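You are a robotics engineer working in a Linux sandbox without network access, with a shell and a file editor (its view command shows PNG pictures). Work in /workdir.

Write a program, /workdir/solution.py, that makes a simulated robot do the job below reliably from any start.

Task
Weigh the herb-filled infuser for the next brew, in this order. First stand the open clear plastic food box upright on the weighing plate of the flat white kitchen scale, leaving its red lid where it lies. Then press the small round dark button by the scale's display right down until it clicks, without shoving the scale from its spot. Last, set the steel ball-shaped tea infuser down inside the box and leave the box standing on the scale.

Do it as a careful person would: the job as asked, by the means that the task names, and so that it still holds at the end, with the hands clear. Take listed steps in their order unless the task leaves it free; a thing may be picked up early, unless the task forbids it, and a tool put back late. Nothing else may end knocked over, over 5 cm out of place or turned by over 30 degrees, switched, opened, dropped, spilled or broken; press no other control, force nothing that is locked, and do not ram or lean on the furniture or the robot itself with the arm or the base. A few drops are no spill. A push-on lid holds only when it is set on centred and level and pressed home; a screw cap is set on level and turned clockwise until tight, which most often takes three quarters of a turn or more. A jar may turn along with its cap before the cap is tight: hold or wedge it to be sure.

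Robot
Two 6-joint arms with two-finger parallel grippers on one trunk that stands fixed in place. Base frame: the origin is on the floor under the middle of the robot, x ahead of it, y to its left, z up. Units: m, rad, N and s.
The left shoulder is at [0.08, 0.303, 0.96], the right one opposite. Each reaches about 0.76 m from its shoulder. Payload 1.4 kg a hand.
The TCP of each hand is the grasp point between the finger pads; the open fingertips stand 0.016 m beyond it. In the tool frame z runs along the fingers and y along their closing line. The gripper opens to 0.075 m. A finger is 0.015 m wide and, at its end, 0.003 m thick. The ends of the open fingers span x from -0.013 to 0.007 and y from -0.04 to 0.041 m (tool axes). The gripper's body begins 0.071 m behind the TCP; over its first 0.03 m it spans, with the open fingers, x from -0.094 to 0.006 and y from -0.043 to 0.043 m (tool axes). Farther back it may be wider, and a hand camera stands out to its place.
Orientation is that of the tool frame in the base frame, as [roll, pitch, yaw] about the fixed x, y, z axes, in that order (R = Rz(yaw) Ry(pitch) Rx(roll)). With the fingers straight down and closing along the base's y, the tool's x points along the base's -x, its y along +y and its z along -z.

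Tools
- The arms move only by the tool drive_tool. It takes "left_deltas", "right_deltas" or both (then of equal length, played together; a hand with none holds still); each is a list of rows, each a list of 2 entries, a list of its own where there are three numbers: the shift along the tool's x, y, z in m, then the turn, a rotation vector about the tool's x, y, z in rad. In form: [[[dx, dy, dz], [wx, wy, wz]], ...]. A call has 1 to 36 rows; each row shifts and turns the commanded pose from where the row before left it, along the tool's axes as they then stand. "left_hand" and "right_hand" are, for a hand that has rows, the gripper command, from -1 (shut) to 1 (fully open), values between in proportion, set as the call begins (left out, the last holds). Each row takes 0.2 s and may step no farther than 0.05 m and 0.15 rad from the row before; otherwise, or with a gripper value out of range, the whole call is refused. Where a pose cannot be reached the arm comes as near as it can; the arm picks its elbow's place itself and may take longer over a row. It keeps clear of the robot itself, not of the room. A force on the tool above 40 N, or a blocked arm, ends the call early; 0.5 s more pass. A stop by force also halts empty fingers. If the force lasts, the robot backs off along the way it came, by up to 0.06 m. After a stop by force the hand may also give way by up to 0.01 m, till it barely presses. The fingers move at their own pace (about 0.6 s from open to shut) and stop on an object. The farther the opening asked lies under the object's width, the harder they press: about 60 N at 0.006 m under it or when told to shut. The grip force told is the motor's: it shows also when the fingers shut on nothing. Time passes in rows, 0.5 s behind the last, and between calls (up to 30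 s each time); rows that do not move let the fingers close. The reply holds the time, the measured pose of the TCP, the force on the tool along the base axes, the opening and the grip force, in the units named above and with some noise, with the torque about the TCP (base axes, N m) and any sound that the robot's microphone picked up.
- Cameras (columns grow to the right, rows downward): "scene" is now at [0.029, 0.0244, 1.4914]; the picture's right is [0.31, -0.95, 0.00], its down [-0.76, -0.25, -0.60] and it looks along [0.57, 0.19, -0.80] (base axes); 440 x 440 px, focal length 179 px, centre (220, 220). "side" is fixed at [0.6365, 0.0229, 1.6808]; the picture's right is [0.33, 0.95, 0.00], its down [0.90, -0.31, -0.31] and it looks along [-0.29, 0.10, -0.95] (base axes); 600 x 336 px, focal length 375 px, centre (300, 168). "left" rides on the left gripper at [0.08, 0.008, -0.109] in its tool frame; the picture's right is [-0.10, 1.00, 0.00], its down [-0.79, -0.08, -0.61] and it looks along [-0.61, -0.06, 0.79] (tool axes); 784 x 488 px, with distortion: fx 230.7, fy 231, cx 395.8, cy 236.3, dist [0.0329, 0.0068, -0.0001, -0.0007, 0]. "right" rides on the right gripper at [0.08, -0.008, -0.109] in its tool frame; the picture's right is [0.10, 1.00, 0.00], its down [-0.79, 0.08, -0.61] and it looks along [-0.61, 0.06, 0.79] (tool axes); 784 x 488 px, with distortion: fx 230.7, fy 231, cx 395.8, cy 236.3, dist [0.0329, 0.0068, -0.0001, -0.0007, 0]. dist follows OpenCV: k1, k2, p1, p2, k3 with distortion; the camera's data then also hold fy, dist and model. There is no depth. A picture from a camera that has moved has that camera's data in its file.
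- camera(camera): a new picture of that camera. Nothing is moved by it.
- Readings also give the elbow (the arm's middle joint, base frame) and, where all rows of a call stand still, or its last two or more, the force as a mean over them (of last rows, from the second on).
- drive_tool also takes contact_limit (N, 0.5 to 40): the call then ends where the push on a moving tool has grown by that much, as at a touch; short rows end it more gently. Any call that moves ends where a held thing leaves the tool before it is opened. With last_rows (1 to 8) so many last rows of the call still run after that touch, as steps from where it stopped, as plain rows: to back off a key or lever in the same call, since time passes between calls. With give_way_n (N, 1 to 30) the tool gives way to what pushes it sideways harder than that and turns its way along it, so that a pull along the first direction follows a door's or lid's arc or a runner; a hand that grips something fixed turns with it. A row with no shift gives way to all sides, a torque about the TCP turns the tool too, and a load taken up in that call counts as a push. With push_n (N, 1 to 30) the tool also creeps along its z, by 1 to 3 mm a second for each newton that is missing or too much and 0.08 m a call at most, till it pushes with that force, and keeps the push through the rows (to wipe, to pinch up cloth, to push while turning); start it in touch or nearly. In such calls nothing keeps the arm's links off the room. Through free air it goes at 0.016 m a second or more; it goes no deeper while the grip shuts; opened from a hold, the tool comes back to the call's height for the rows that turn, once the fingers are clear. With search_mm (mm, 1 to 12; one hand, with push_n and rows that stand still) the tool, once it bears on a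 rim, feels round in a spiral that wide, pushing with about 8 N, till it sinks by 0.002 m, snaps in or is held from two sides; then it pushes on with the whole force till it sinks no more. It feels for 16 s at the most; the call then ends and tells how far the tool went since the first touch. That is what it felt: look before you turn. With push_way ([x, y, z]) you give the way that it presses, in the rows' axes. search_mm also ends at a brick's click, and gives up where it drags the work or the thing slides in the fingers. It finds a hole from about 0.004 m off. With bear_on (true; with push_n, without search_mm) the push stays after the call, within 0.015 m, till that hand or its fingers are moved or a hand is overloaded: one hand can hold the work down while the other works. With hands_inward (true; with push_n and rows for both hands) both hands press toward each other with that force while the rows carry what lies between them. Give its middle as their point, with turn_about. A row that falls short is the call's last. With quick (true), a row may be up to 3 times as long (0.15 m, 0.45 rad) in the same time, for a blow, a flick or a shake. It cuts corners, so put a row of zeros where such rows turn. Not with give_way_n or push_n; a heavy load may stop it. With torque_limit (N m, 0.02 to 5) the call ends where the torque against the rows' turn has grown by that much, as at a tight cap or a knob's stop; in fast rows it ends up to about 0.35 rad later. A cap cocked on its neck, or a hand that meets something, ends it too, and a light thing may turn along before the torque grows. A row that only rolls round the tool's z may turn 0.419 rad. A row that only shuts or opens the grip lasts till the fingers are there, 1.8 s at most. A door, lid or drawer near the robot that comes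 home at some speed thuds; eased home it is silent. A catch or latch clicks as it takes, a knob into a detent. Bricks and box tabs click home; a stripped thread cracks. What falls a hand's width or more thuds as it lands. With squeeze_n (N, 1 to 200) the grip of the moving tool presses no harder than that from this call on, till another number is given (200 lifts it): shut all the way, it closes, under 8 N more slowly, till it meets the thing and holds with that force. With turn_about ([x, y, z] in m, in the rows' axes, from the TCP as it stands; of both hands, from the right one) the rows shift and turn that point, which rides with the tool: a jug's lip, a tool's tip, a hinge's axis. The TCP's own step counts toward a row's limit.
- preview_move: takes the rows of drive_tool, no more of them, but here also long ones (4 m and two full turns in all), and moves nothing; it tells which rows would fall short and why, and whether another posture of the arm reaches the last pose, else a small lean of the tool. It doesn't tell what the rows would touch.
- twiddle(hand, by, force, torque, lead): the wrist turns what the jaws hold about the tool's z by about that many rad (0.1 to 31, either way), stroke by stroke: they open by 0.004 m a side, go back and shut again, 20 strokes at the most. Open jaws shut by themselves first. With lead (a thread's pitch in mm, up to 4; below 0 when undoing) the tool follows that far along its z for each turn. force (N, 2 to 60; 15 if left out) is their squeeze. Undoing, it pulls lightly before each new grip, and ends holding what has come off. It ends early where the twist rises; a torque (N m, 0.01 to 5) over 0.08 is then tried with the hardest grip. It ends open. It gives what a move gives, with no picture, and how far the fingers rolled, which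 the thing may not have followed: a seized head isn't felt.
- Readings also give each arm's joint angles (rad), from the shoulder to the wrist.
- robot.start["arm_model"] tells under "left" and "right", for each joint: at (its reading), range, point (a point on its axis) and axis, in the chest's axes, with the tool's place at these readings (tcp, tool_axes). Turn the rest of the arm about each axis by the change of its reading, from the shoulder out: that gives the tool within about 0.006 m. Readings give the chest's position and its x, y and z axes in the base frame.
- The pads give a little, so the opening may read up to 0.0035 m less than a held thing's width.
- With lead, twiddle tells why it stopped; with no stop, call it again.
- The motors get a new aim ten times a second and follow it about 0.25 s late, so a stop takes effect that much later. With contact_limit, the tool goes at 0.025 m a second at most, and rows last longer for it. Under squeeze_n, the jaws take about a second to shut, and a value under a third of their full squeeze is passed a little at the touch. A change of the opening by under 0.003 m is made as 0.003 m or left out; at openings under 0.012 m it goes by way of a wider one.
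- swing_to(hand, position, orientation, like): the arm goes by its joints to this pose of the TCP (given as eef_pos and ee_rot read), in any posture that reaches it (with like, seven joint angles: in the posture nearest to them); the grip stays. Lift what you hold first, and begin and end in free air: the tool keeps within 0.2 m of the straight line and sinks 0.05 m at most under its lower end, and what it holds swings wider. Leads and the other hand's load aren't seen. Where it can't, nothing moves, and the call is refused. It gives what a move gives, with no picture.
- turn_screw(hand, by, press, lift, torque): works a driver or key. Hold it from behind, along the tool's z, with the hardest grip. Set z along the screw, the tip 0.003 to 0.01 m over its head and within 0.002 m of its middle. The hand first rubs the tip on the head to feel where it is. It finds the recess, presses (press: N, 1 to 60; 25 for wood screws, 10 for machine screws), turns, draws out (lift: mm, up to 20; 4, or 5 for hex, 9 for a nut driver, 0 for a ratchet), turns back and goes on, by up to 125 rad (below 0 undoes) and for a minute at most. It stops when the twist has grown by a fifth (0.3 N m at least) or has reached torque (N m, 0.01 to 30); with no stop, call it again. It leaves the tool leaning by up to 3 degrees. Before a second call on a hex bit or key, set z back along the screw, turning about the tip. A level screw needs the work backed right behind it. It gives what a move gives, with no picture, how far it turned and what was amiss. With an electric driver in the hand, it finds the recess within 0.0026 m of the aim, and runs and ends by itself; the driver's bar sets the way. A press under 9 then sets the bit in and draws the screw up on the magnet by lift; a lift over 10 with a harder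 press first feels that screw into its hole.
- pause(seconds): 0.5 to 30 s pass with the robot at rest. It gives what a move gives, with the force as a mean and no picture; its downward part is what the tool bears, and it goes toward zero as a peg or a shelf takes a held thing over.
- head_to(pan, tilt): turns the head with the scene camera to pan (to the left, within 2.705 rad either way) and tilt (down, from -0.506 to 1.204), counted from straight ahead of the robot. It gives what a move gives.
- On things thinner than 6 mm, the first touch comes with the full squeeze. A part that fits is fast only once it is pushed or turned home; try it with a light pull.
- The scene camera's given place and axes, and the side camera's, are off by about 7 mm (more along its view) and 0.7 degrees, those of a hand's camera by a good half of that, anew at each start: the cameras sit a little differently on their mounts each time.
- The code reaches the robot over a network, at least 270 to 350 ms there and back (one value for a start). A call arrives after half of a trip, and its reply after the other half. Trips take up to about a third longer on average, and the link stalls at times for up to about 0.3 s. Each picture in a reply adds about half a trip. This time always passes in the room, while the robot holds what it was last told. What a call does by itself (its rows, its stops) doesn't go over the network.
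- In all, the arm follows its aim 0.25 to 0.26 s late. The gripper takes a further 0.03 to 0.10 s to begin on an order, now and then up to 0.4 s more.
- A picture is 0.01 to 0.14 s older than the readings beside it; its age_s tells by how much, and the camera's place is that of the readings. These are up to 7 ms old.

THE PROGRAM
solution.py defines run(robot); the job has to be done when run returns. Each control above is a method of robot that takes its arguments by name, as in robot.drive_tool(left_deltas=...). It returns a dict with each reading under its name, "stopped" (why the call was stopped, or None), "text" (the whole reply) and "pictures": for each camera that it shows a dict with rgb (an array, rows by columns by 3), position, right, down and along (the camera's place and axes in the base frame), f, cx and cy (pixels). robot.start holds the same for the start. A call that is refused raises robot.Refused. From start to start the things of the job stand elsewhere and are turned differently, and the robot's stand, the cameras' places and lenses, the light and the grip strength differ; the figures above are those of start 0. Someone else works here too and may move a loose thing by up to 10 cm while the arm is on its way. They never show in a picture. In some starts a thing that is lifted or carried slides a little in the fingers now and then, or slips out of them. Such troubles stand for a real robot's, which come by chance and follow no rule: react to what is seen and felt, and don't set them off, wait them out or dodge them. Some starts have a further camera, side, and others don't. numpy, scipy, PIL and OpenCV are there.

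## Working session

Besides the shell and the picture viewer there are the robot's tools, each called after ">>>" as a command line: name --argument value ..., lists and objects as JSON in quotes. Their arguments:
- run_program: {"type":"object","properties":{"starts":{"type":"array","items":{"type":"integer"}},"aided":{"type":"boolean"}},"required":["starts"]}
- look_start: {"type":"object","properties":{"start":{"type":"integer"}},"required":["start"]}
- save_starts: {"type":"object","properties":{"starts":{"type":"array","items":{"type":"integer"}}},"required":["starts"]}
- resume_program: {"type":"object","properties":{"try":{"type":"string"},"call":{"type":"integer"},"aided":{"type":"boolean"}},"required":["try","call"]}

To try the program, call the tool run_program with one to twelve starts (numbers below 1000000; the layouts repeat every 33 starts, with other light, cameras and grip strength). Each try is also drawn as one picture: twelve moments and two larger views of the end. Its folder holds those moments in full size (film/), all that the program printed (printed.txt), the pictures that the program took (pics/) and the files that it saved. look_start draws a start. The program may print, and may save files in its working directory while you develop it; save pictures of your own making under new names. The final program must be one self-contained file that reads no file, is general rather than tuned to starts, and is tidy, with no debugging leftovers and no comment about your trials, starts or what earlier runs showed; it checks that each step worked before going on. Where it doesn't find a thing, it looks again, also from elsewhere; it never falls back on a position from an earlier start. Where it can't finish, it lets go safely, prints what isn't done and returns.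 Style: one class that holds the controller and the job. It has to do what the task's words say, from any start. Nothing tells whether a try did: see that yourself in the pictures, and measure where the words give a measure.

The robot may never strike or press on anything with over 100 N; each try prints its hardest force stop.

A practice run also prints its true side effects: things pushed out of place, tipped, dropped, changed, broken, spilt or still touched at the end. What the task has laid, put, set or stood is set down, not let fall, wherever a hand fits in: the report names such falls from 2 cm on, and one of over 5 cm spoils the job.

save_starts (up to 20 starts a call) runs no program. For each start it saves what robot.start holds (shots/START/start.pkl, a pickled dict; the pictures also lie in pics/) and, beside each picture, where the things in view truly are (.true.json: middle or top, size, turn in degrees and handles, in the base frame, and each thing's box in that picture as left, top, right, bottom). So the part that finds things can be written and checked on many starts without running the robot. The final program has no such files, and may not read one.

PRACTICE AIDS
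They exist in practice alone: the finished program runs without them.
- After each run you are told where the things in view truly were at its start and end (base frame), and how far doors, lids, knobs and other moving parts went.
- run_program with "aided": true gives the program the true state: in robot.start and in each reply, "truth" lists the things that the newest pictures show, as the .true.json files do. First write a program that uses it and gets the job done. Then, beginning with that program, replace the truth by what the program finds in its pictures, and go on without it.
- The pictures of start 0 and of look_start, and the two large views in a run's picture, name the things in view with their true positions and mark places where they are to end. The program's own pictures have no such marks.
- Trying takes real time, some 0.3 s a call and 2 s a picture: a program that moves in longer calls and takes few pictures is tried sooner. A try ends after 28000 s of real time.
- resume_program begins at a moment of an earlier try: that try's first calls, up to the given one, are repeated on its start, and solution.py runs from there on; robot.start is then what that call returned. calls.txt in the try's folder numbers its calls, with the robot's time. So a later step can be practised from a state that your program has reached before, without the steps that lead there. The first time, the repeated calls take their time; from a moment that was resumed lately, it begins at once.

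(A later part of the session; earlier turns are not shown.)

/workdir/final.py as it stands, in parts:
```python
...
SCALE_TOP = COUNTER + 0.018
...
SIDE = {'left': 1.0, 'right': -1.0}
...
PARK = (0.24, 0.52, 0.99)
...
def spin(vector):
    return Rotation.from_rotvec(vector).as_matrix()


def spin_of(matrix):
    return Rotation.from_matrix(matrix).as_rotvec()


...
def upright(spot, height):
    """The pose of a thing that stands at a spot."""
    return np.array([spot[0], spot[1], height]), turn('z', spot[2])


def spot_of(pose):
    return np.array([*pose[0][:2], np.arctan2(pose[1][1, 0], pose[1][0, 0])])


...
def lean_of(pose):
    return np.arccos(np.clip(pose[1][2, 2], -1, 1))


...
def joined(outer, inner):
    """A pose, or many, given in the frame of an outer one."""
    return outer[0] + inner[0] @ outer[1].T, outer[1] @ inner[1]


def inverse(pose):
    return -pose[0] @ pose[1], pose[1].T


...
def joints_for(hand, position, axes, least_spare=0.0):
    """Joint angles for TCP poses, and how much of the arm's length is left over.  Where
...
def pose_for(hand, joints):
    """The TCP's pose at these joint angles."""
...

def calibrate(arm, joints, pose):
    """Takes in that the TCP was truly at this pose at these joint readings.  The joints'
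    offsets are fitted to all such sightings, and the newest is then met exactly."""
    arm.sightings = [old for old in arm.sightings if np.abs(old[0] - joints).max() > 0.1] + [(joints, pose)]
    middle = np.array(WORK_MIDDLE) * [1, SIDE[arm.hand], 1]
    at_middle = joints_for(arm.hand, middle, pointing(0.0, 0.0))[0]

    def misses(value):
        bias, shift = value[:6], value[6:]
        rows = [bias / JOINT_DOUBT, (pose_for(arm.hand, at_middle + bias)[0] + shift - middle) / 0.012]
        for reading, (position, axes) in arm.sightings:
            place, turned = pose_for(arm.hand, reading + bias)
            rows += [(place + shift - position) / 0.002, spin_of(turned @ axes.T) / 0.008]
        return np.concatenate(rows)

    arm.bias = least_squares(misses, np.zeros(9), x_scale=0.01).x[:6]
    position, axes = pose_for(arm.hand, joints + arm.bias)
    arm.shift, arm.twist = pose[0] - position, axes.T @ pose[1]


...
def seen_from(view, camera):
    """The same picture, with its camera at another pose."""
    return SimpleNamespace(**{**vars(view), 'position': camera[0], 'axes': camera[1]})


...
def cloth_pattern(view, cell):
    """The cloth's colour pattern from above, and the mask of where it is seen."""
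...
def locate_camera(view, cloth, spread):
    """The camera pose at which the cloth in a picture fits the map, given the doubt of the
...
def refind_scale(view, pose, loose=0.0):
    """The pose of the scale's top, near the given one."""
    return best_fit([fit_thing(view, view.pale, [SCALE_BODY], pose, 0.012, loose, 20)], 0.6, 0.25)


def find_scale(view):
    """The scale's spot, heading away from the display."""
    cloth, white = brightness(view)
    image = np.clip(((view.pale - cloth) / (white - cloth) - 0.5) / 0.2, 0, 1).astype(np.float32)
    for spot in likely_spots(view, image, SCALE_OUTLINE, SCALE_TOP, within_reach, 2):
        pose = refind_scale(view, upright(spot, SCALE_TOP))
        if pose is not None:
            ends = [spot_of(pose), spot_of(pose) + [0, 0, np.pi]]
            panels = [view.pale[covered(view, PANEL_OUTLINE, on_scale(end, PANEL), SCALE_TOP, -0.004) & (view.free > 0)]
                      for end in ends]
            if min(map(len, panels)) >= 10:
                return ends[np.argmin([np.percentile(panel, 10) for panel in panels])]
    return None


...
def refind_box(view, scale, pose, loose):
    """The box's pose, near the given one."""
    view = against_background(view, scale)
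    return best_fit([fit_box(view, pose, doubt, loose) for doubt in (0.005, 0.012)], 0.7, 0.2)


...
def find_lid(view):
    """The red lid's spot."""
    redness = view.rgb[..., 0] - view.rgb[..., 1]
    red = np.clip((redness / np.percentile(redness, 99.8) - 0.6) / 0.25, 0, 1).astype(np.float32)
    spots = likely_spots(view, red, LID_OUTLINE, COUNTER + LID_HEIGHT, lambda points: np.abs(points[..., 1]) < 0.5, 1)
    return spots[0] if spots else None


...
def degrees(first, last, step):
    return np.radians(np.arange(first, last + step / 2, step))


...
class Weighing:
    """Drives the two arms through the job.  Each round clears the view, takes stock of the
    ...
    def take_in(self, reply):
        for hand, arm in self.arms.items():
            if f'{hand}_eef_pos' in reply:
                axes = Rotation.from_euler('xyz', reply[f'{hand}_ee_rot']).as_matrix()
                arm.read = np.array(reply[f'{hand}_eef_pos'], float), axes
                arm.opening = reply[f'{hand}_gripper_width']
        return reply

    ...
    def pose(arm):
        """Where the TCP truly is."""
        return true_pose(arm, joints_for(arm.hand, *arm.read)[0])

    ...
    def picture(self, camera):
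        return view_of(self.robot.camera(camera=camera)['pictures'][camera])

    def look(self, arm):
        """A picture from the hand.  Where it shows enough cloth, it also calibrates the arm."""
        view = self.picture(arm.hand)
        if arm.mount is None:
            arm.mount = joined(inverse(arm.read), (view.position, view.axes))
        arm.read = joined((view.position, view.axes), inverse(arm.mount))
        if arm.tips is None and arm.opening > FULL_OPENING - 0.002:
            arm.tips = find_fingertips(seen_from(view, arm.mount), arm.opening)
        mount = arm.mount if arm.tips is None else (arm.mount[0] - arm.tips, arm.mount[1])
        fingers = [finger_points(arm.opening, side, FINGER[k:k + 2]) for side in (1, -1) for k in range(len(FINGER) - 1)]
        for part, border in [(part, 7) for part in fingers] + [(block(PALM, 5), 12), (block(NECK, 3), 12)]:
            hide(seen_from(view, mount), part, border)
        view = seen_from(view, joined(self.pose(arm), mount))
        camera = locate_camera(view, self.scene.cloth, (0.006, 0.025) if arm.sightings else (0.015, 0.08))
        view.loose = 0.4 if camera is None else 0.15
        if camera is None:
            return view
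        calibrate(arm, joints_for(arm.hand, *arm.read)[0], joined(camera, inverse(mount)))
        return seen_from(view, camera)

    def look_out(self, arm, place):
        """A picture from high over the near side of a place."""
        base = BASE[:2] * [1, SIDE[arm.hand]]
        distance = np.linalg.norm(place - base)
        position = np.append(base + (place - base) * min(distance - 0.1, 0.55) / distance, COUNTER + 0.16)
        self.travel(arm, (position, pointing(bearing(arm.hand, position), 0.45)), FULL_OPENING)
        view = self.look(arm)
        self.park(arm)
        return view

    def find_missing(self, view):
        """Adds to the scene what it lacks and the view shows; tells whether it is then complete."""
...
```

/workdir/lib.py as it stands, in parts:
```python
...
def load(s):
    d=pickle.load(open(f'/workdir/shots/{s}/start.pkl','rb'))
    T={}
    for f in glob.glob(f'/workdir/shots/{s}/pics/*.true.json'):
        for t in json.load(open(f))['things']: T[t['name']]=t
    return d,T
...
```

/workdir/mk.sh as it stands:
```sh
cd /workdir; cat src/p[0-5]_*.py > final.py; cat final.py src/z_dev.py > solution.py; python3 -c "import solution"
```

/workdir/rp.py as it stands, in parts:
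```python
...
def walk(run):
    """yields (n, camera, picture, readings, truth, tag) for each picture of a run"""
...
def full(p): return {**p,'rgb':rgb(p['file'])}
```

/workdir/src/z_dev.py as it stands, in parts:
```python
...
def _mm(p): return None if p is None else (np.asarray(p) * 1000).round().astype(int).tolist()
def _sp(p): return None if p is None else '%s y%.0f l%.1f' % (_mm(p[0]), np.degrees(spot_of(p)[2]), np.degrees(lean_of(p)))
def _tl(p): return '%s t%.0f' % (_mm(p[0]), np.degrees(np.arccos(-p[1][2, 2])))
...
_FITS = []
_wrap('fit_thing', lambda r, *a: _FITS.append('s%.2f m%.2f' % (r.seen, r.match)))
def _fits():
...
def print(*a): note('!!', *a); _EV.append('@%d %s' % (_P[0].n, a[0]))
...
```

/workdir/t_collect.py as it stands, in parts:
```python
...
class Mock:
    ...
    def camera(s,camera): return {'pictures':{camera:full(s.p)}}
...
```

```bash
cd /workdir && ls runs/010_start6/pics | head -80 | tr '\n' ' '; ls runs/010_start6/film; sed -n '28,36p' runs/010_start6/calls.txt | cut -c1-200; cat rp.py; cat dv.py; cat grid.py
```

```text
000_left.json 000_left.png 000_right.json 000_right.png 000_scene.json 000_scene.png 000_side.json 000_side.png 005_scene.json 005_scene.png 007_left.json 007_left.png 010_left.json 010_left.png 013_left.json 013_left.png 016_right.json 016_right.png 019_right.json 019_right.png 022_scene.json 022_scene.png 025_left.json 025_left.png 029_left.json 029_left.png 045_scene.json 045_scene.png 047_left.json 047_left.png 052_left.json 052_left.png 055_left.json 055_left.png 069_left.json 069_left.png 074_left.json 074_left.png 080_left.json 080_left.png 086_left.json 086_left.png 103_scene.json 103_scene.png 105_right.json 105_right.png 109_right.json 109_right.png 119_scene.json 119_scene.png 121_left.json 121_left.png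 125_left.json 125_left.png 136_left.json 136_left.png 140_left.json 140_left.png 150_scene.json 150_scene.png 152_left.json 152_left.png 155_left.json 155_left.png 159_scene.json 159_scene.png 161_left.json 161_left.png 164_left.json 164_left.png 180_left.json 180_left.png 183_left.json 183_left.png 197_scene.json 197_scene.png 00_0s.png
01_25s.png
02_43s.png
03_66s.png
04_90s.png
05_112s.png
06_140s.png
07_159s.png
08_196s.png
09_241s.png
10_277s.png
11_322s.png
28 66.1 s drive_tool
29 68.2 s drive_tool
30 69.9 s drive_tool
31 71.6 s drive_tool
32 75.9 s drive_tool
33 81.9 s drive_tool
34 82.3 s camera
35 85.9 s drive_tool
36 86.3 s camera
import pickle,glob,os,re,numpy as np,cv2
def walk(run):
    """yields (n, camera, picture, readings, truth, tag) for each picture of a run"""
    st,L=pickle.load(open(f'/workdir/runs/{run}/log.pkl','rb'))
    files=[f for f in sorted(glob.glob(f'/workdir/runs/{run}/pics/*.png')) if not os.path.basename(f).startswith('000')]
    rd=dict(st); i=0
    for n,(name,k,o) in enumerate(L):
        if isinstance(o,str): continue
        rd.update(o)
        for c,p in o['pictures'].items():
            assert files[i].endswith(c+'.png'),(files[i],c)
            p=dict(p); p['file']=files[i]; i+=1
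            yield n+1,c,p,dict(rd),{t['name']:t for t in o.get('truth',[])}
def rgb(f): return cv2.imread(f)[...,::-1].copy()
def full(p): return {**p,'rgb':rgb(p['file'])}
import pickle,glob,re,sys,os
exec(''.join(open(f).read() for f in sorted(glob.glob('/workdir/src/p[0-3]_*.py'))))
np.set_printoptions(precision=1,suppress=True,linewidth=220,floatmode='fixed',sign=' ')
def mkview(d):
    rgb=cv2.imread(d['file'])[...,::-1].astype(np.float32)
    free=np.unpackbits(d['free'])[:rgb.shape[0]*rgb.shape[1]].reshape(rgb.shape[:2]).astype(np.float32)
    return SimpleNamespace(rgb=rgb,pale=rgb.min(2),free=free,position=d['position'],axes=d['axes'],focal=d['focal'],centre=d['centre'],lens=d['lens'])
def draw(im,view,pts,col=(255,255,0),k=1):
    mix,px,n=outline_samples(view,pts if isinstance(pts,list) else [pts])
    for u in px: cv2.circle(im,tuple(np.round((u+.5)*k-.5).astype(int).tolist()),1,col,-1)
def mapfix(V):
    """truth -> map: similarity fitted at the scale"""
    v=mkview(V[0]); sc=find_scale(v); T=V[0]['T']['kitchen scale']
    dy=wrap(sc[2]-np.radians(T['yaw']+90)); c=np.array(T['centre'][:2])
    return sc,lambda t:np.r_[sc[:2]+np.array(t['centre'][:2])-c,np.radians(t['yaw'])]
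import sys, cv2, numpy as np, os
def grid(ims,cols,out,sc=1,labels=None):
    L=[]
    for k,im in enumerate(ims):
        im=cv2.resize(im,None,fx=sc,fy=sc,interpolation=cv2.INTER_CUBIC if sc>1 else cv2.INTER_AREA).copy()
        if im.ndim==2: im=cv2.cvtColor(im,cv2.COLOR_GRAY2BGR)
        if labels: cv2.putText(im,str(labels[k]),(5,18),0,0.55,(0,0,0),3); cv2.putText(im,str(labels[k]),(5,18),0,0.55,(0,255,255),1)
        L.append(im)
    h=max(i.shape[0] for i in L); w=max(i.shape[1] for i in L)
    rows=(len(L)+cols-1)//cols
    M=np.zeros((rows*h,cols*w,3),np.uint8)
    for k,i in enumerate(L): M[(k//cols)*h:(k//cols)*h+i.shape[0],(k%cols)*w:(k%cols)*w+i.shape[1]]=i
    cv2.imwrite(out,M)
if __name__=='__main__':
    out,cols,sc=sys.argv[1],int(sys.argv[2]),float(sys.argv[3])
    grid([cv2.imread(f) for f in sys.argv[4:]],cols,out,sc,[os.path.basename(f) for f in sys.argv[4:]])
```

```bash
cd /workdir && cat > solution.py <<'E'
def run(robot):
    o = robot.camera(camera='left')
    for t in o['truth']:
        if 'box' in t['name']: print({k: t[k] for k in t if k in ('name','centre','yaw','tilt')})
    robot.camera(camera='scene')
    o = robot.pause(seconds=1.0)
    print(o['left_gripper_width'], o['left_eef_pos'])
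E
python3 grid.py /tmp/a.png 2 0.8 runs/010_start6/pics/136_left.png runs/010_start6/pics/180_left.png runs/010_start6/pics/069_left.png runs/010_start6/pics/047_left.png
```

```text
(no output)
```

>>> resume_program --try "010_start6" --call 31 --aided true

```text
start 6: the program ran to its end; ended at 75 s after 3 calls; force stops 0; side effects: food box is still touched; picture: runs/011_start6/film.png
truly, at the start (base frame, m): food box middle [0.564, 0.318, 0.732], turned 100.0 degrees; kitchen scale pan top [0.697, 0.031, 0.72], turned -65.0 degrees; kitchen scale tare button middle [0.627, -0.064, 0.721], slid to -0.0 (shut 0.0, open 0.002); steel tea infuser middle [0.375, -0.124, 0.72], turned -89.0 degrees; kitchen scale middle [0.681, 0.023, 0.711], turned -65.0 degrees
truly, at the end (base frame, m): food box middle [0.554, 0.267, 0.756], turned 108.0 degrees; kitchen scale pan top [0.697, 0.031, 0.72], turned -65.0 degrees; kitchen scale tare button middle [0.627, -0.064, 0.721], slid to -0.0 (shut 0.0, open 0.002); steel tea infuser middle [0.375, -0.124, 0.72], turned -89.0 degrees; kitchen scale middle [0.681, 0.023, 0.711], turned -65.0 degrees; lid middle [0.77, 0.25, 0.72], turned -90.0 degrees
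truly, parts that move: kitchen scale tare button slides from 0 (shut) to 2 (open) mm: -0 at the start, -0 to -0 on the way, -0 at the end; top counter drawer slides from 0 (shut) to 415 (open) mm: 0 at the start, 0 to 0 on the way, 0 at the end; second counter drawer slides from 0 (shut) to 415 (open) mm: 0 at the start, 0 to 0 on the way, 0 at the end; third counter drawer slides from 0 (shut) to 415 (open) mm: 0 at the start, 0 to 0 on the way, 0 at the end
{'name': 'food box', 'centre': [0.554, 0.267, 0.755], 'yaw': 108.0, 'tilt': 36}
0.0084 [0.5289, 0.2797, 0.8222]
```

View /tmp/a.png

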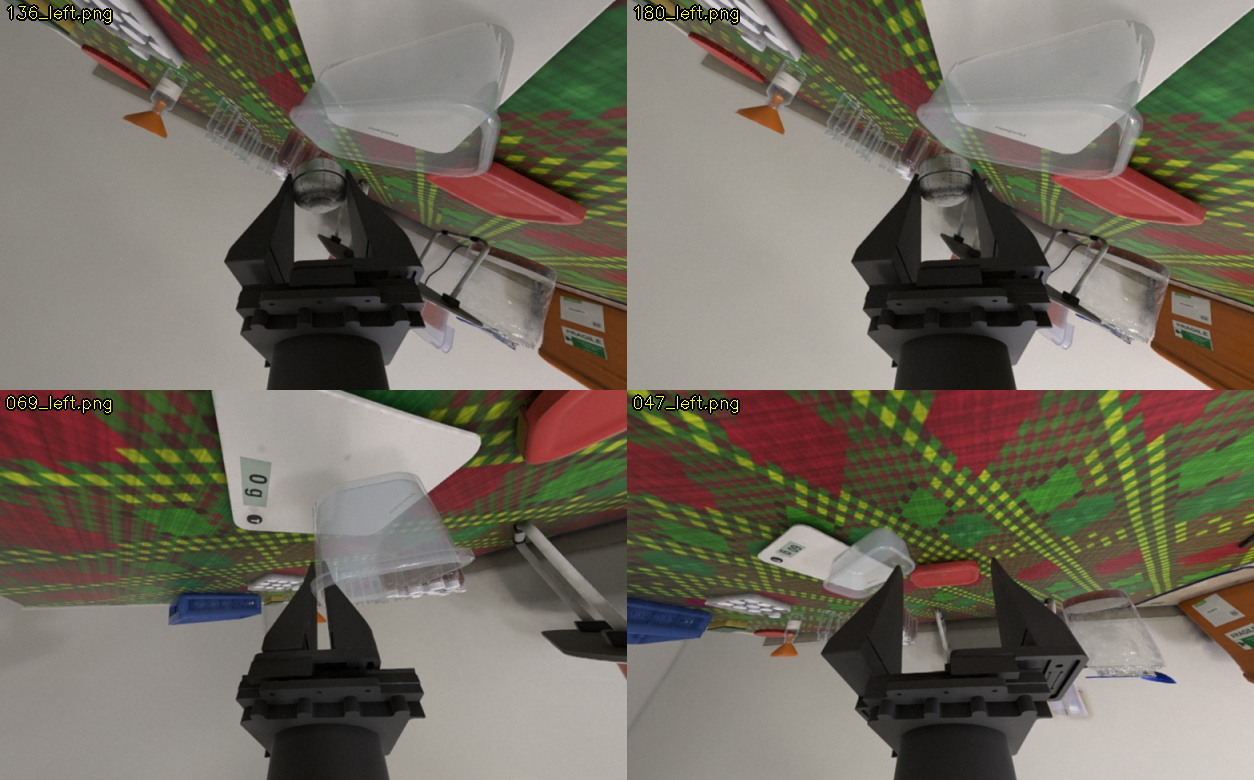

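```bash
cd /workdir && ls runs/011_start6/pics; python3 grid.py /tmp/a.png 2 0.8 runs/011_start6/pics/*_left.png runs/010_start6/pics/029_left.png; python3 - <<'E'
import pickle,numpy as np
st,L=pickle.load(open('/workdir/runs/010_start6/log.pkl','rb'))
for n in range(26,33):
    name,k,o=L[n]; print(n+1, o['clock'], o.get('left_finger_force'), o.get('left_gripper_width'), o.get('left_torque'))
print(L[31][2]['text'][:900])
E
```

```text
043_left.json
043_left.png
044_scene.json
044_scene.png
27 62.9 0.1 0.0399 [0.09, -0.01, -0.05]
28 66.1 17.0 0.0066 [0.22, -0.03, 0.05]
29 68.2 52.5 0.0063 [-0.02, -0.04, -0.03]
30 69.9 52.5 0.0063 [-0.05, 0.03, -0.07]
31 71.6 1.2 0.0088 [-0.01, 0.1, -0.01]
32 75.9 44.2 0.0 [-0.07, 0.01, -0.02]
33 81.9 0.0 0.0749 [0.0, -0.06, 0.06]
clock: 75.9
left_eef_pos: [0.6225, 0.0207, 0.8248]
left_ee_rot: [-3.122, 0.715, 2.454]
left_ft_force: [1.8, 0.1, -1.2]
left_torque: [-0.07, 0.01, -0.02]
left_gripper_width: 0.0
left_finger_force: 44.2
left_joint angles: [0.424, 1.124, 0.0, 0.84, 0.483, 1.381, -0.201]
left_elbow: [0.295, 0.1939, 1.074]
right_eef_pos: [0.242, -0.5214, 0.9922]
right_ee_rot: [3.138, 0.009, 2.644]
right_ft_force: [1.4, -1.0, 0.8]
right_torque: [-0.03, -0.03, -0.03]
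right_gripper_width: 0.0749
right_finger_force: 0.1
right_joint angles: [-0.836, 0.206, 0.0, 1.546, 1.381, 1.564, -0.339]
right_elbow: [0.1099, -0.3551, 1.218]
left joints allow a turn about the tool's z of: [1.745, -2.269]
chest position: [0.0001, 0.0001, 0.9601]
chest axes: [[1.0, 0.0, 0.0], [0.0, 1.0, 0.0], [0.0, 0.0, 1.0]]
head pan, tilt: [0.0, 0.949]
stopped in row 16 (left hand): the held thing left the tool; the commanded pose is now the mea
```

View /tmp/a.png

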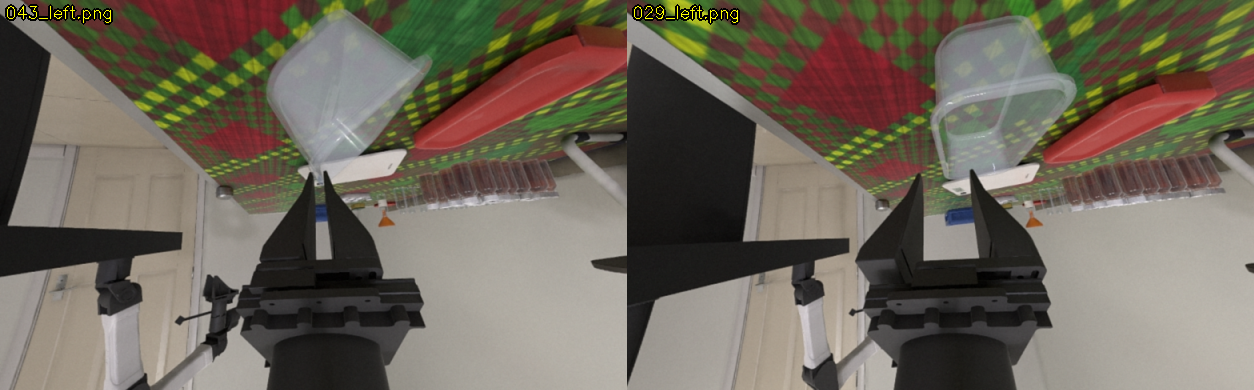

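```bash
cd /workdir && cat > gf.py <<'E'
import pickle,sys,glob,numpy as np
for r in sys.argv[1:]:
    st,L=pickle.load(open(r+'/log.pkl','rb'))
    out=[];on=None
    for n,(name,k,o) in enumerate(L):
        if isinstance(o,str) or name!='drive_tool': continue
        h='left' if 'left_deltas' in k else 'right'
        if 'squeeze_n' in k: on=h; out.append('\n   @%d'%(n+1))
        elif h+'_hand' in k: on=None
        if on==h: out.append('%.1f/%.0f'%(1000*o[h+'_gripper_width'],o[h+'_finger_force']))
    print(r,' '.join(out))
E
python3 gf.py runs/010_* runs/009_*
```

```text
runs/010_start1 
   @24 6.4/39 6.3/38 6.3/38 6.3/38 6.3/38 6.3/38 6.3/38 6.3/38 6.3/38 
   @64 43.5/26 43.3/26 43.3/26 43.3/26 43.3/26 43.3/26 43.3/26 43.3/26 43.3/26 43.3/26 43.3/26
runs/010_start11 
   @22 7.0/18 7.0/18 7.0/17 7.0/17 7.0/17 7.0/17 7.0/16 7.0/16 7.0/17 7.0/17 
   @68 43.7/21 43.7/22 43.7/21 43.7/22 43.7/22 43.7/22 43.7/21 43.7/21 43.7/22 43.7/21 43.7/22 43.7/22
runs/010_start15 
   @24 8.6/29 7.0/20 7.0/20 7.0/20 7.0/20 7.0/20 7.0/20 7.0/20 7.0/20 7.0/20 7.0/21 7.4/24 7.4/24 
   @79 43.7/21 43.7/22 43.7/22 43.7/22 43.7/21 43.7/22 43.7/21 43.7/21 43.7/22 43.7/21 43.7/22 43.7/21 43.7/21
runs/010_start17 
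   @22 6.7/16 6.2/55 6.2/54 6.2/54 6.2/55 6.2/54 6.2/55 6.2/55 6.0/53 6.4/20 6.5/20 6.6/21 
   @67 43.7/22 43.7/22 43.7/22 43.7/22 43.7/22 43.7/23 43.7/22 43.7/22 43.7/22
runs/010_start6 
   @28 6.6/17 6.3/52 6.3/52 8.8/1 0.0/44 
   @49 6.3/42 6.3/42 6.3/42 6.3/41 6.3/42 6.3/41 6.3/42 6.3/41 6.3/41 6.3/41 6.3/42 6.3/42 6.3/42 6.3/41 6.3/42 6.3/41 6.3/42 6.3/41 6.3/42 6.3/41 6.3/41 6.3/41 6.3/41 6.3/41 6.3/42 
   @106 43.7/21 43.7/21 43.7/21 43.7/21 43.7/22 43.7/21 43.7/21 43.7/21 43.7/21 43.7/22 43.7/21 43.7/21 
   @143 44.1/22 44.1/23 44.1/22 44.1/22 44.1/22 44.1/23 44.1/22 44.1/23 44.1/23 44.1/23 44.1/24 44.1/23 44.1/23 44.1/23 44.1/23 44.1/23
runs/010_start9 
   @24 6.5/29 6.5/27 6.5/27 6.5/27 6.5/27 6.5/27 6.5/27 6.5/27 6.5/27 
   @68 43.9/26 43.9/26 43.9/26 43.9/26 43.9/26 43.9/26 43.9/26 43.9/26 43.9/26 43.9/26 43.9/26 43.9/26
runs/009_start0 
   @25 7.0/18 6.2/20 6.2/20 6.2/20 6.2/20 6.2/20 6.2/20 6.2/20 6.2/19 6.2/20 
   @73 43.7/24 43.7/24 43.7/23 43.7/24 43.7/24 43.7/24 43.7/23 43.7/24 43.7/23 43.7/24 43.7/24 43.7/24
```

```bash
cd /workdir && python3 - <<'E'
import re
p='src/p1_geo.py'; s=open(p).read()
s=s.replace('''def calibrate(arm, joints, pose):
    """Takes in that the TCP was truly at this pose at these joint readings.  The joints'
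    offsets are fitted to all such sightings, and the newest is then met exactly."""
''','''def anchor(arm, joints, pose):
    """Makes the arm's model meet this true pose exactly at these joint readings."""
    position, axes = pose_for(arm.hand, joints + arm.bias)
    arm.shift, arm.twist = pose[0] - position, axes.T @ pose[1]


def calibrate(arm, joints, pose):
    """Takes in that the TCP was truly at this pose at these joint readings, and fits the
    joints' offsets to all such sightings."""
''')
s=s.replace('''    arm.bias = least_squares(misses, np.zeros(9), x_scale=0.01).x[:6]
    position, axes = pose_for(arm.hand, joints + arm.bias)
    arm.shift, arm.twist = pose[0] - position, axes.T @ pose[1]
''','''    arm.bias = least_squares(misses, np.zeros(9), x_scale=0.01).x[:6]
''')
open(p,'w').write(s)
p='src/p3_find.py'; s=open(p).read()
s=s.replace('''def find_scale(view):''','''def locate_by_scale(view, scale):
    """The camera pose at which the scale in a picture lies at its known spot."""
    known = upright(scale, SCALE_TOP)
    found = refind_scale(view, known, 0.3)
    return found and joined(joined(known, inverse(found)), (view.position, view.axes))


def find_scale(view):''')
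open(p,'w').write(s)
p='src/p5_ctl.py'; s=open(p).read()
old=s[s.index("        view = seen_from(view, joined(self.pose(arm), mount))\n"):s.index("    def look_out")]
new='''        joints = joints_for(arm.hand, *arm.read)[0]
        if arm.sightings:
            anchor(arm, *min(arm.sightings, key=lambda sighting: np.linalg.norm((sighting[0] - joints)[:4])))
        view = seen_from(view, joined(self.pose(arm), mount))
        camera = locate_camera(view, self.scene.cloth, (0.006, 0.025) if arm.sightings else (0.015, 0.08))
        view.loose = 0.4 if camera is None else 0.15
        if camera is not None:
            calibrate(arm, joints, joined(camera, inverse(mount)))
        elif arm.sightings and self.scene.scale is not None:
            camera = locate_by_scale(view, self.scene.scale)
        if camera is None:
            return view
        anchor(arm, joints, joined(camera, inverse(mount)))
        return seen_from(view, camera)

'''
s=s.replace(old,new)
open(p,'w').write(s)
E
sh mk.sh
cat > rl.py <<'E'
"""replays the looks of a run through the present code; yields (n, camera, view, W, truth)"""
import sys, numpy as np, cv2
import final as F, rp, pickle
from final import *
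np.set_printoptions(precision=1,suppress=True,linewidth=220,floatmode='fixed',sign=' ')
_T=[None]
def table():
    if _T[0] is None: _T[0]=_tab()
    return _T[0]
_tab=F.ball_entry_table; F.ball_entry_table=lambda: None
class Fake:
    def camera(s,camera): return {'pictures':{camera:rp.full(s.p)}}
def replay(run):
    st,L=pickle.load(open(f'/workdir/runs/{run}/log.pkl','rb'))
    r=Fake(); r.start=st; W=Weighing(r)
    for n,c,p,rd,T in rp.walk(run):
        r.p=p; W.take_in(rd)
        if c=='scene':
            v=W.picture('scene')
            W.scene=SimpleNamespace(cloth={cell: cloth_pattern(v, cell) for cell in (0.006, 0.003)},scale=None,box=None,ball=None,lid=find_lid(v),filled=False)
            W.find_missing(v)
        else: v=W.look(W.arms[c])
        v.file=p['file']
        yield n,c,v,W,T
def sp(p): return None if p is None else '%s y%.0f l%.1f'%((p[0]*1000).round().astype(int).tolist(),np.degrees(spot_of(p)[2]),np.degrees(lean_of(p)))
E
cat > t1.py <<'E'
from rl import *
fits=[]
_f=F.fit_thing
def ft(*a,**k):
    r=_f(*a,**k); fits.append('s%.2f m%.2f'%(r.seen,r.match)); return r
F.fit_thing=ft
_l=F.locate_by_scale
def lb(v,s):
    r=_l(v,s); print('   by scale', None if r is None else ((r[0]-v.position)*1000,np.degrees(spin_of(r[1]@v.axes.T))), fits[-1]); return r
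F.locate_by_scale=lb
for run in sys.argv[1:]:
  for n,c,v,W,T in replay(run):
    if c!='scene' and v.loose>.2:
        b=refind_box(v,W.scene.scale,W.scene.box,v.loose) if W.scene.box is not None else None
        print(run,n,c,'map',sp(W.scene.box),'now',sp(b),fits[-2:])
E
python3 t1.py 010_start6 010_start11 010_start15
```

```text
   by scale (array([-5.3, -0.4,  3.0]), array([ 0.2, -0.3, -0.2])) s0.40 m0.86
010_start6 111 left map [669, 36, 720] y138 l0.0 now [672, 43, 720] y137 l0.5 ['s0.95 m0.76', 's0.95 m0.83']
   by scale (array([-5.9, -0.3,  2.9]), array([ 0.2, -0.5, -0.2])) s0.37 m0.93
010_start6 114 left map [669, 36, 720] y138 l0.0 now [672, 42, 720] y137 l0.5 ['s0.92 m0.71', 's0.92 m0.79']
   by scale (array([-5.9,  0.0,  3.4]), array([ 0.2, -0.3, -0.3])) s0.38 m0.90
010_start6 150 left map [670, 36, 720] y138 l0.0 now [672, 42, 720] y137 l0.6 ['s0.95 m0.74', 's0.96 m0.81']
   by scale (array([-6.1, -0.0,  3.2]), array([ 0.1, -0.3, -0.2])) s0.28 m0.90
010_start6 153 left map [670, 36, 720] y138 l0.0 now [672, 43, 720] y137 l0.6 ['s0.88 m0.70', 's0.92 m0.85']
010_start11 9 right map [479, 154, 702] y57 l0.0 now None ['s0.00 m0.00', 's0.00 m0.00']
   by scale None s0.00 m0.00
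010_start15 18 right map [448, 230, 702] y-6 l0.0 now [451, 231, 701] y-5 l0.1 ['s0.67 m0.90', 's0.67 m0.89']
```

```bash
cd /workdir && cat > jf.py <<'E'
import pickle,sys,numpy as np
from final import *
def series(run):
    st,L=pickle.load(open(run+'/log.pkl','rb'))
    def rd(o,h): return np.array(o[h+'_eef_pos'],float),Rotation.from_euler('xyz',o[h+'_ee_rot']).as_matrix()
    aim={h:rd(st,h) for h in SIDE}; out={h:[] for h in SIDE}
    for n,(name,k,o) in enumerate(L):
        if name!='drive_tool' or isinstance(o,str): continue
        h='left' if 'left_deltas' in k else 'right'
        p,A=aim[h]; qs=[joints_for(h,p,A)[0]]
        for d,w in k[h+'_deltas']:
            p=p+A@np.array(d); A=A@spin(w); qs.append(joints_for(h,p,A)[0])
        aim[h]=(p,A)
        if o['stopped']: aim[h]=rd(o,h); continue
        r=rd(o,h); q,sp=joints_for(h,*r)
        out[h].append((n+1,np.array(qs),q,sp,r,aim[h]))
        if np.linalg.norm(r[0]-np.array(PARK)*[1,SIDE[h],1])<.04 and len(k[h+'_deltas'])>5: aim[h]=r
    return out
if __name__=='__main__':
    np.set_printoptions(precision=1,suppress=True,linewidth=220,floatmode='fixed',sign=' ')
    S=series(sys.argv[1])[sys.argv[2]]; prev=None
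    for n,qs,q,sp,r,a in S:
        if int(sys.argv[3])<=n<=int(sys.argv[4]): print(n,'sp%.0f'%(sp*1000),'daim',np.degrees(qs[-1]-qs[0])[:4],'dq',np.degrees(q-prev)[:4],'e',np.degrees(q-qs[-1])[:6],'xyz',(r[0]-a[0])*1000)
        prev=q
E
python3 jf.py runs/010_start6 left 38 80
```

```text
38 sp93 daim [-55.3  33.0  -7.1 -62.3] dq [-55.2  31.7  -6.4 -61.4] e [ 0.2 -1.3  0.8  0.9 -1.2  0.3] xyz [-2.5  5.2  3.7]
40 sp93 daim [-0.1  5.6  0.0 -4.9] dq [ 0.0  5.5 -0.0 -5.1] e [ 0.3 -1.4  0.7  0.7 -1.3  0.2] xyz [-0.5  5.9  5.4]
41 sp93 daim [-0.6  0.7 -0.1 -1.1] dq [-0.5  0.7  0.1 -1.3] e [ 0.3 -1.3  0.8  0.5 -1.0  0.5] xyz [-0.4  5.7  5.5]
43 sp92 daim [ 0.8  2.4  0.8 -2.6] dq [ 0.4  2.7 -0.2 -1.7] e [-0.1 -1.0 -0.1  1.4 -1.1  0.7] xyz [ 0.6  1.9  6.2]
44 sp93 daim [-0.2  0.6  0.3 -1.1] dq [-0.1  0.6  0.1 -1.1] e [ 0.1 -1.0 -0.3  1.3 -1.0  0.9] xyz [ 2.6  3.1  7.6]
45 sp94 daim [-0.2 -0.0  0.7 -0.8] dq [-0.1 -0.0  0.5 -0.9] e [ 0.1 -1.0 -0.4  1.2 -0.9  1.0] xyz [ 3.9  3.4  8.6]
46 sp96 daim [-0.1  2.8  0.5 -3.4] dq [-0.1  2.7  0.7 -3.3] e [ 0.1 -1.1 -0.3  1.3 -0.9  1.1] xyz [ 3.6  3.4  8.5]
47 sp96 daim [-0.0  0.5 -0.1 -0.4] dq [ 0.1  0.8 -0.1 -0.4] e [ 0.2 -0.9 -0.3  1.4 -0.8  1.2] xyz [ 2.5  4.4  5.7]
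48 sp96 daim [-0.1 -0.1 -0.4  0.4] dq [-0.1 -0.0  0.1 -0.0] e [ 0.3 -0.8  0.2  1.0 -0.7  1.2] xyz [ 1.2  4.6  4.0]
49 sp95 daim [ 0.0  0.0  0.0  0.0] dq [-0.0  0.0 -0.1 -0.3] e [ 0.2 -0.8  0.1  0.7 -0.8  1.1] xyz [ 2.6  4.3  4.8]
50 sp92 daim [ 0.0 -9.6 -1.9 11.5] dq [-0.1 -7.7 -1.3 11.7] e [ 0.2  1.0  0.7  0.8 -0.8  0.8] xyz [ -6.8   4.6 -15.5]
51 sp91 daim [ 0.0 -0.4 -0.3  0.7] dq [ 0.0 -0.4 -0.4  0.9] e [ 0.2  1.1  0.5  1.0 -0.8  0.8] xyz [ -6.8   4.9 -15.9]
52 sp22 daim [-15.9  18.5 -36.3  13.6] dq [-15.8  16.9 -35.8  12.7] e [ 0.3 -0.5  1.1  0.2 -0.1  1.0] xyz [-2.1  5.0 -2.0]
54 sp18 daim [-0.1  5.2 -3.6 -1.6] dq [-0.1  4.9 -3.2 -0.8] e [ 0.3 -0.8  1.4  1.1 -0.2  1.0] xyz [-5.5  7.1 -3.3]
55 sp11 daim [-0.4  3.3 -7.2  3.9] dq [-0.4  3.1 -6.9  2.6] e [ 0.2 -1.0  1.8 -0.2 -0.3  0.9] xyz [-1.6  5.5 -0.7]
56 sp12 daim [-0.1 -1.5  3.4 -2.0] dq [-0.0 -0.2  2.0 -1.0] e [ 0.3  0.3  0.3  0.8 -0.2  1.1] xyz [-2.6  6.1 -7.2]
57 sp12 daim [-0.0  0.0 -1.2  1.2] dq [ 0.0  0.1 -0.2  0.7] e [ 0.3  0.4  1.3  0.2 -0.1  1.1] xyz [ -4.6   7.5 -13.3]
59 sp15 daim [ 0.5 -1.5  4.2 -2.7] dq [ 0.2 -0.6  3.2 -1.6] e [ 0.1  1.4  0.2  1.3 -0.4  0.8] xyz [ -7.9   6.1 -18.9]
60 sp8 daim [-0.2  2.7 -9.0  6.2] dq [-0.2  0.7 -8.3  5.3] e [ 0.1 -0.6  0.9  0.4 -0.5  0.8] xyz [-1.7  3.8 -0.6]
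61 sp11 daim [-0.1 -1.3  5.6 -4.3] dq [-0.0  0.3  4.2 -3.0] e [ 0.1  1.1 -0.5  1.6 -0.3  0.9] xyz [ -4.9   5.4 -11.5]
62 sp8 daim [-0.0  1.2 -4.1  2.9] dq [ 0.0 -0.1 -3.4  2.1] e [ 0.2 -0.2  0.2  0.9 -0.3  1.0] xyz [-1.2  4.5 -0.7]
64 sp15 daim [ 0.3 -2.4  7.3 -4.8] dq [ 0.1 -0.7  7.0 -4.4] e [-0.0  1.5 -0.2  1.2 -0.5  0.8] xyz [ -6.9   5.0 -18.0]
65 sp8 daim [-0.2  2.7 -8.8  6.1] dq [-0.1  0.1 -7.3  4.9] e [ 0.1 -1.1  1.3  0.1 -0.3  0.9] xyz [-0.8  3.2  3.3]
66 sp12 daim [-0.1 -1.5  6.6 -5.1] dq [ 0.1  1.0  4.7 -3.4] e [ 0.2  1.4 -0.7  1.7 -0.1  1.0] xyz [ -5.5   6.4 -14.7]
67 sp7 daim [-0.1  1.8 -6.6  4.8] dq [-0.1  0.1 -5.9  3.7] e [ 0.2 -0.3  0.0  0.7 -0.2  1.0] xyz [ 0.2  4.0  1.5]
69 sp15 daim [ 0.4 -2.9  8.7 -5.7] dq [ 0.2 -1.4  9.1 -5.6] e [ 0.0  1.2  0.5  0.8 -0.4  0.9] xyz [ -6.6   5.2 -17.1]
70 sp7 daim [-0.2  2.7 -8.7  6.0] dq [-0.2  1.0 -8.5  5.4] e [ 0.0 -0.5  0.6  0.2 -0.4  1.0] xyz [-0.5  2.6  0.9]
71 sp13 daim [-0.0 -1.9  6.8 -4.9] dq [ 0.0  0.2  6.4 -4.1] e [ 0.1  1.6  0.3  1.0 -0.3  1.0] xyz [ -7.4   6.3 -20.8]
72 sp9 daim [-0.1  1.5 -6.8  5.2] dq [-0.0 -0.2 -4.7  3.7] e [ 0.1 -0.1  2.3 -0.5 -0.4  0.8] xyz [ -4.8   5.6 -12.6]
73 sp15 daim [ 0.3 -0.5  9.8 -9.3] dq [ 0.2  0.4  6.8 -8.7] e [ 0.0  0.7 -0.7  0.0 -0.8  1.0] xyz [ 2.6  2.7 -3.6]
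74 sp17 daim [-0.3 -0.7  0.8 -0.1] dq [-0.1 -0.9  1.7 -0.5] e [ 0.2  0.6  0.1 -0.3 -0.7  1.1] xyz [ 1.6  5.1 -6.3]
75 sp17 daim [-0.2  0.4 -1.5  1.0] dq [-0.1 -0.1 -0.6  1.5] e [ 0.3  0.1  1.0  0.2 -0.6  1.0] xyz [-2.3  7.2 -7.9]
76 sp13 daim [-0.1  1.8 -4.0  2.2] dq [-0.0  0.7 -3.3  1.9] e [ 0.3 -1.0  1.7 -0.1 -0.6  0.9] xyz [-0.7  7.1 -0.0]
77 sp13 daim [ 0.0  0.9  0.6 -1.4] dq [-0.0  1.2 -0.5 -0.4] e [ 0.3 -0.7  0.7  0.9 -0.5  0.9] xyz [-1.2  6.6  0.9]
78 sp12 daim [ 0.0  0.0  0.0  0.0] dq [-0.0  0.0 -0.1  0.1] e [ 0.3 -0.6  0.5  1.0 -0.5  0.9] xyz [-1.1  6.5  1.2]
79 sp8 daim [-0.0 -4.6 -5.7 10.4] dq [-0.0 -3.4 -4.8  8.8] e [ 0.3  0.6  1.4 -0.5 -0.6  0.8] xyz [ -1.8   6.7 -14.9]
80 sp8 daim [-0.0 -3.1  0.0  3.1] dq [-0.1 -2.8 -0.6  2.9] e [ 0.2  0.9  0.8 -0.7 -0.6  0.8] xyz [  0.6   4.8 -13.4]
```

```bash
cd /workdir && cat > jf2.py <<'E'
from jf import *
import glob
np.set_printoptions(precision=1,suppress=True,linewidth=220,floatmode='fixed',sign=' ')
for run in sorted(glob.glob('runs/010_*'))+['runs/009_start0']:
    S=series(run)
    for h in SIDE:
        up=[[] for _ in range(6)]; dn=[[] for _ in range(6)]
        for n,qs,q,sp,r,a in S[h]:
            d=np.degrees(qs[-1]-qs[max(len(qs)-4,0)]); e=np.degrees(q-qs[-1])
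            for j in range(6):
                if d[j]>2: up[j].append(e[j])
                if d[j]<-2: dn[j].append(e[j])
        f=lambda L:' '.join('%4.1f±%.1f'%(np.median(x),np.std(x)) if x else '    -   ' for x in L)
        if len(S[h])>10: print(run[-7:],h[0],'up',f(up),'| dn',f(dn))
E
python3 jf2.py
```

```text
_start1 l up -0.0±0.1 -0.9±0.5 -0.5±0.8 -0.2±0.5 -0.3±0.1 -0.2±0.2 | dn -0.1±0.2  1.1±0.7  0.8±1.1  0.3±0.3  0.4±0.1  0.1±0.2
_start1 r up  0.4±0.4 -1.8±0.6 -0.4±0.8 -0.0±0.4     -    -0.2±0.4 | dn  0.0±0.0 -0.2±0.3  1.3±0.6  0.7±0.1     -     0.3±0.2
start11 r up  0.3±0.1 -1.4±0.3  0.6±0.9 -0.4±0.6 -0.1±0.1  0.1±0.3 | dn  0.3±0.2  0.5±0.5  2.1±0.9  0.1±0.5  0.3±0.2  0.2±0.3
start15 r up  0.0±0.3 -1.4±0.4  0.1±0.7 -0.5±1.0  0.1±0.0 -0.2±0.3 | dn  0.0±0.3 -0.1±0.5  2.4±1.2 -0.1±0.7  0.8±0.0 -0.2±0.4
start17 l up  0.1±0.4 -1.4±0.7 -0.4±1.5 -0.4±0.7     -    -0.4±0.6 | dn  0.3±0.3 -0.0±0.6  1.5±1.4  1.0±0.6  0.1±0.0  0.8±0.5
start17 r up -0.5±0.5 -1.2±0.1 -0.2±1.8 -0.0±0.3 -0.6±0.0 -0.4±0.6 | dn -0.4±0.5  0.5±0.7  0.6±0.4  0.4±0.2     -    -0.3±0.6
_start6 l up -0.1±0.2 -1.0±0.5  0.1±0.6 -0.2±0.5 -0.6±0.4 -0.1±0.4 | dn  0.0±0.2  0.6±0.5  1.4±0.9  0.2±0.6  0.0±0.1  0.3±0.3
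_start6 r up -0.1±0.1 -1.0±0.5 -0.6±0.2  0.2±0.2     -        -    | dn  0.2±0.1  0.3±0.4 -0.1±0.7  0.9±0.6     -     0.6±0.4
_start9 l up -0.5±0.5 -1.8±0.7  1.1±0.8 -0.7±0.3  0.0±0.0 -0.4±0.6 | dn  0.1±0.1  0.1±0.4  2.4±0.3 -0.3±0.6  0.6±0.0  0.2±0.1
_start9 r up  0.4±0.1 -1.6±0.2  0.3±0.9 -0.7±0.8 -0.4±0.0  0.1±0.1 | dn  0.1±0.3  0.2±0.3  1.7±0.6 -0.2±0.6  0.6±0.1  0.5±0.4
_start0 l up -0.1±0.1 -1.7±0.2 -0.2±0.4 -0.3±0.4 -1.0±0.0 -0.2±0.3 | dn -0.0±0.2  0.1±0.4  1.0±0.7  0.5±0.3  0.1±0.0  0.0±0.3
_start0 r up  0.1±0.0 -1.2±0.2 -0.2±0.4  0.2±0.4     -        -    | dn -0.1±0.2  0.2±0.4  0.0±0.7  0.8±0.3     -    -0.1±0.1
```

```bash
cd /workdir && cat > jf3.py <<'E'
from jf import *
import glob,itertools
D=[]
for run in sorted(glob.glob('runs/010_*'))+['runs/009_start0']:
    S=series(run)
    for h in SIDE: D.append((h,S[h]))
def ev(P,show=False):
    errs=[];sps=[];je=[]
    for h,S in D:
        s=np.zeros(6); prev=None
        for n,qs,q,sp,r,a in S:
            s0=s.copy()
            for d in np.diff(qs,axis=0): s=np.clip(s+d,-P,P)
            if prev is not None and 0.001<np.linalg.norm(pose_for(h,qs[-1])[0]-pose_for(h,qs[0])[0])<0.025:
                pred=prev+qs[-1]-qs[0]-(s-s0)
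                errs.append(pose_for(h,pred)[0]-r[0]); sps.append(sp); je.append(pred-q)
            prev=q
    e=np.linalg.norm(errs,axis=1)*1000; sps=np.array(sps)
    return np.sqrt((e**2).mean()), np.sqrt((e[sps<.025]**2).mean()), np.percentile(e,95), len(e), np.degrees(np.std(je,axis=0)).round(2)
print(0,ev(np.zeros(6)))
for a,b,c in itertools.product([.008,.011,.014,.017],[0,.004,.008,.012],[0,.005]):
    print(a,b,c,ev(np.array([0,a,b,c,0,0])))
E
python3 jf3.py | cut -c1-200 | sed -E 's/np.float64//g; s/([0-9]\.[0-9]{2})[0-9]{4,}/\1/g' | awk 'NR==1||/0.011|0.014/'
```

```text
0 ((5.14), (10.12), (11.47), 292, array([0.1 , 0.53, 0.54, 0.52, 0.12, 0.17]))
0.011 0 0 ((3.89), (4.93), (8.68), 292, array([0.1 , 0.34, 0.54, 0.52, 0.12, 0.17]))
0.011 0 0.005 ((4.12), (4.98), (9.60), 292, array([0.1 , 0.34, 0.54, 0.39, 0.12, 0.17]))
0.011 0.004 0 ((3.66), (5.51), (8.42), 292, array([0.1 , 0.34, 0.41, 0.52, 0.12, 0.17]))
0.011 0.004 0.005 ((3.58), (4.87), (7.96), 292, array([0.1 , 0.34, 0.41, 0.39, 0.12, 0.17]))
0.011 0.008 0 ((4.18), (7.10), (11.12), 292, array([0.1 , 0.34, 0.36, 0.52, 0.12, 0.17]))
0.011 0.008 0.005 ((3.84), (6.03), (9.77), 292, array([0.1 , 0.34, 0.36, 0.39, 0.12, 0.17]))
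0.011 0.012 0 ((4.99), (9.07), (11.77), 292, array([0.1 , 0.34, 0.39, 0.52, 0.12, 0.17]))
0.011 0.012 0.005 ((4.49), (7.82), (11.55), 292, array([0.1 , 0.34, 0.39, 0.39, 0.12, 0.17]))
0.014 0 0 ((3.83), (4.59), (8.79), 292, array([0.1 , 0.33, 0.54, 0.52, 0.12, 0.17]))
0.014 0 0.005 ((4.11), (4.93), (9.71), 292, array([0.1 , 0.33, 0.54, 0.39, 0.12, 0.17]))
0.014 0.004 0 ((3.48), (4.63), (7.01), 292, array([0.1 , 0.33, 0.41, 0.52, 0.12, 0.17]))
0.014 0.004 0.005 ((3.45), (4.20), (7.37), 292, array([0.1 , 0.33, 0.41, 0.39, 0.12, 0.17]))
0.014 0.008 0 ((3.93), (5.99), (8.68), 292, array([0.1 , 0.33, 0.36, 0.52, 0.12, 0.17]))
0.014 0.008 0.005 ((3.61), (4.96), (7.41), 292, array([0.1 , 0.33, 0.36, 0.39, 0.12, 0.17]))
0.014 0.012 0 ((4.69), (7.89), (11.34), 292, array([0.1 , 0.33, 0.39, 0.52, 0.12, 0.17]))
0.014 0.012 0.005 ((4.20), (6.62), (9.96), 292, array([0.1 , 0.33, 0.39, 0.39, 0.12, 0.17]))
```

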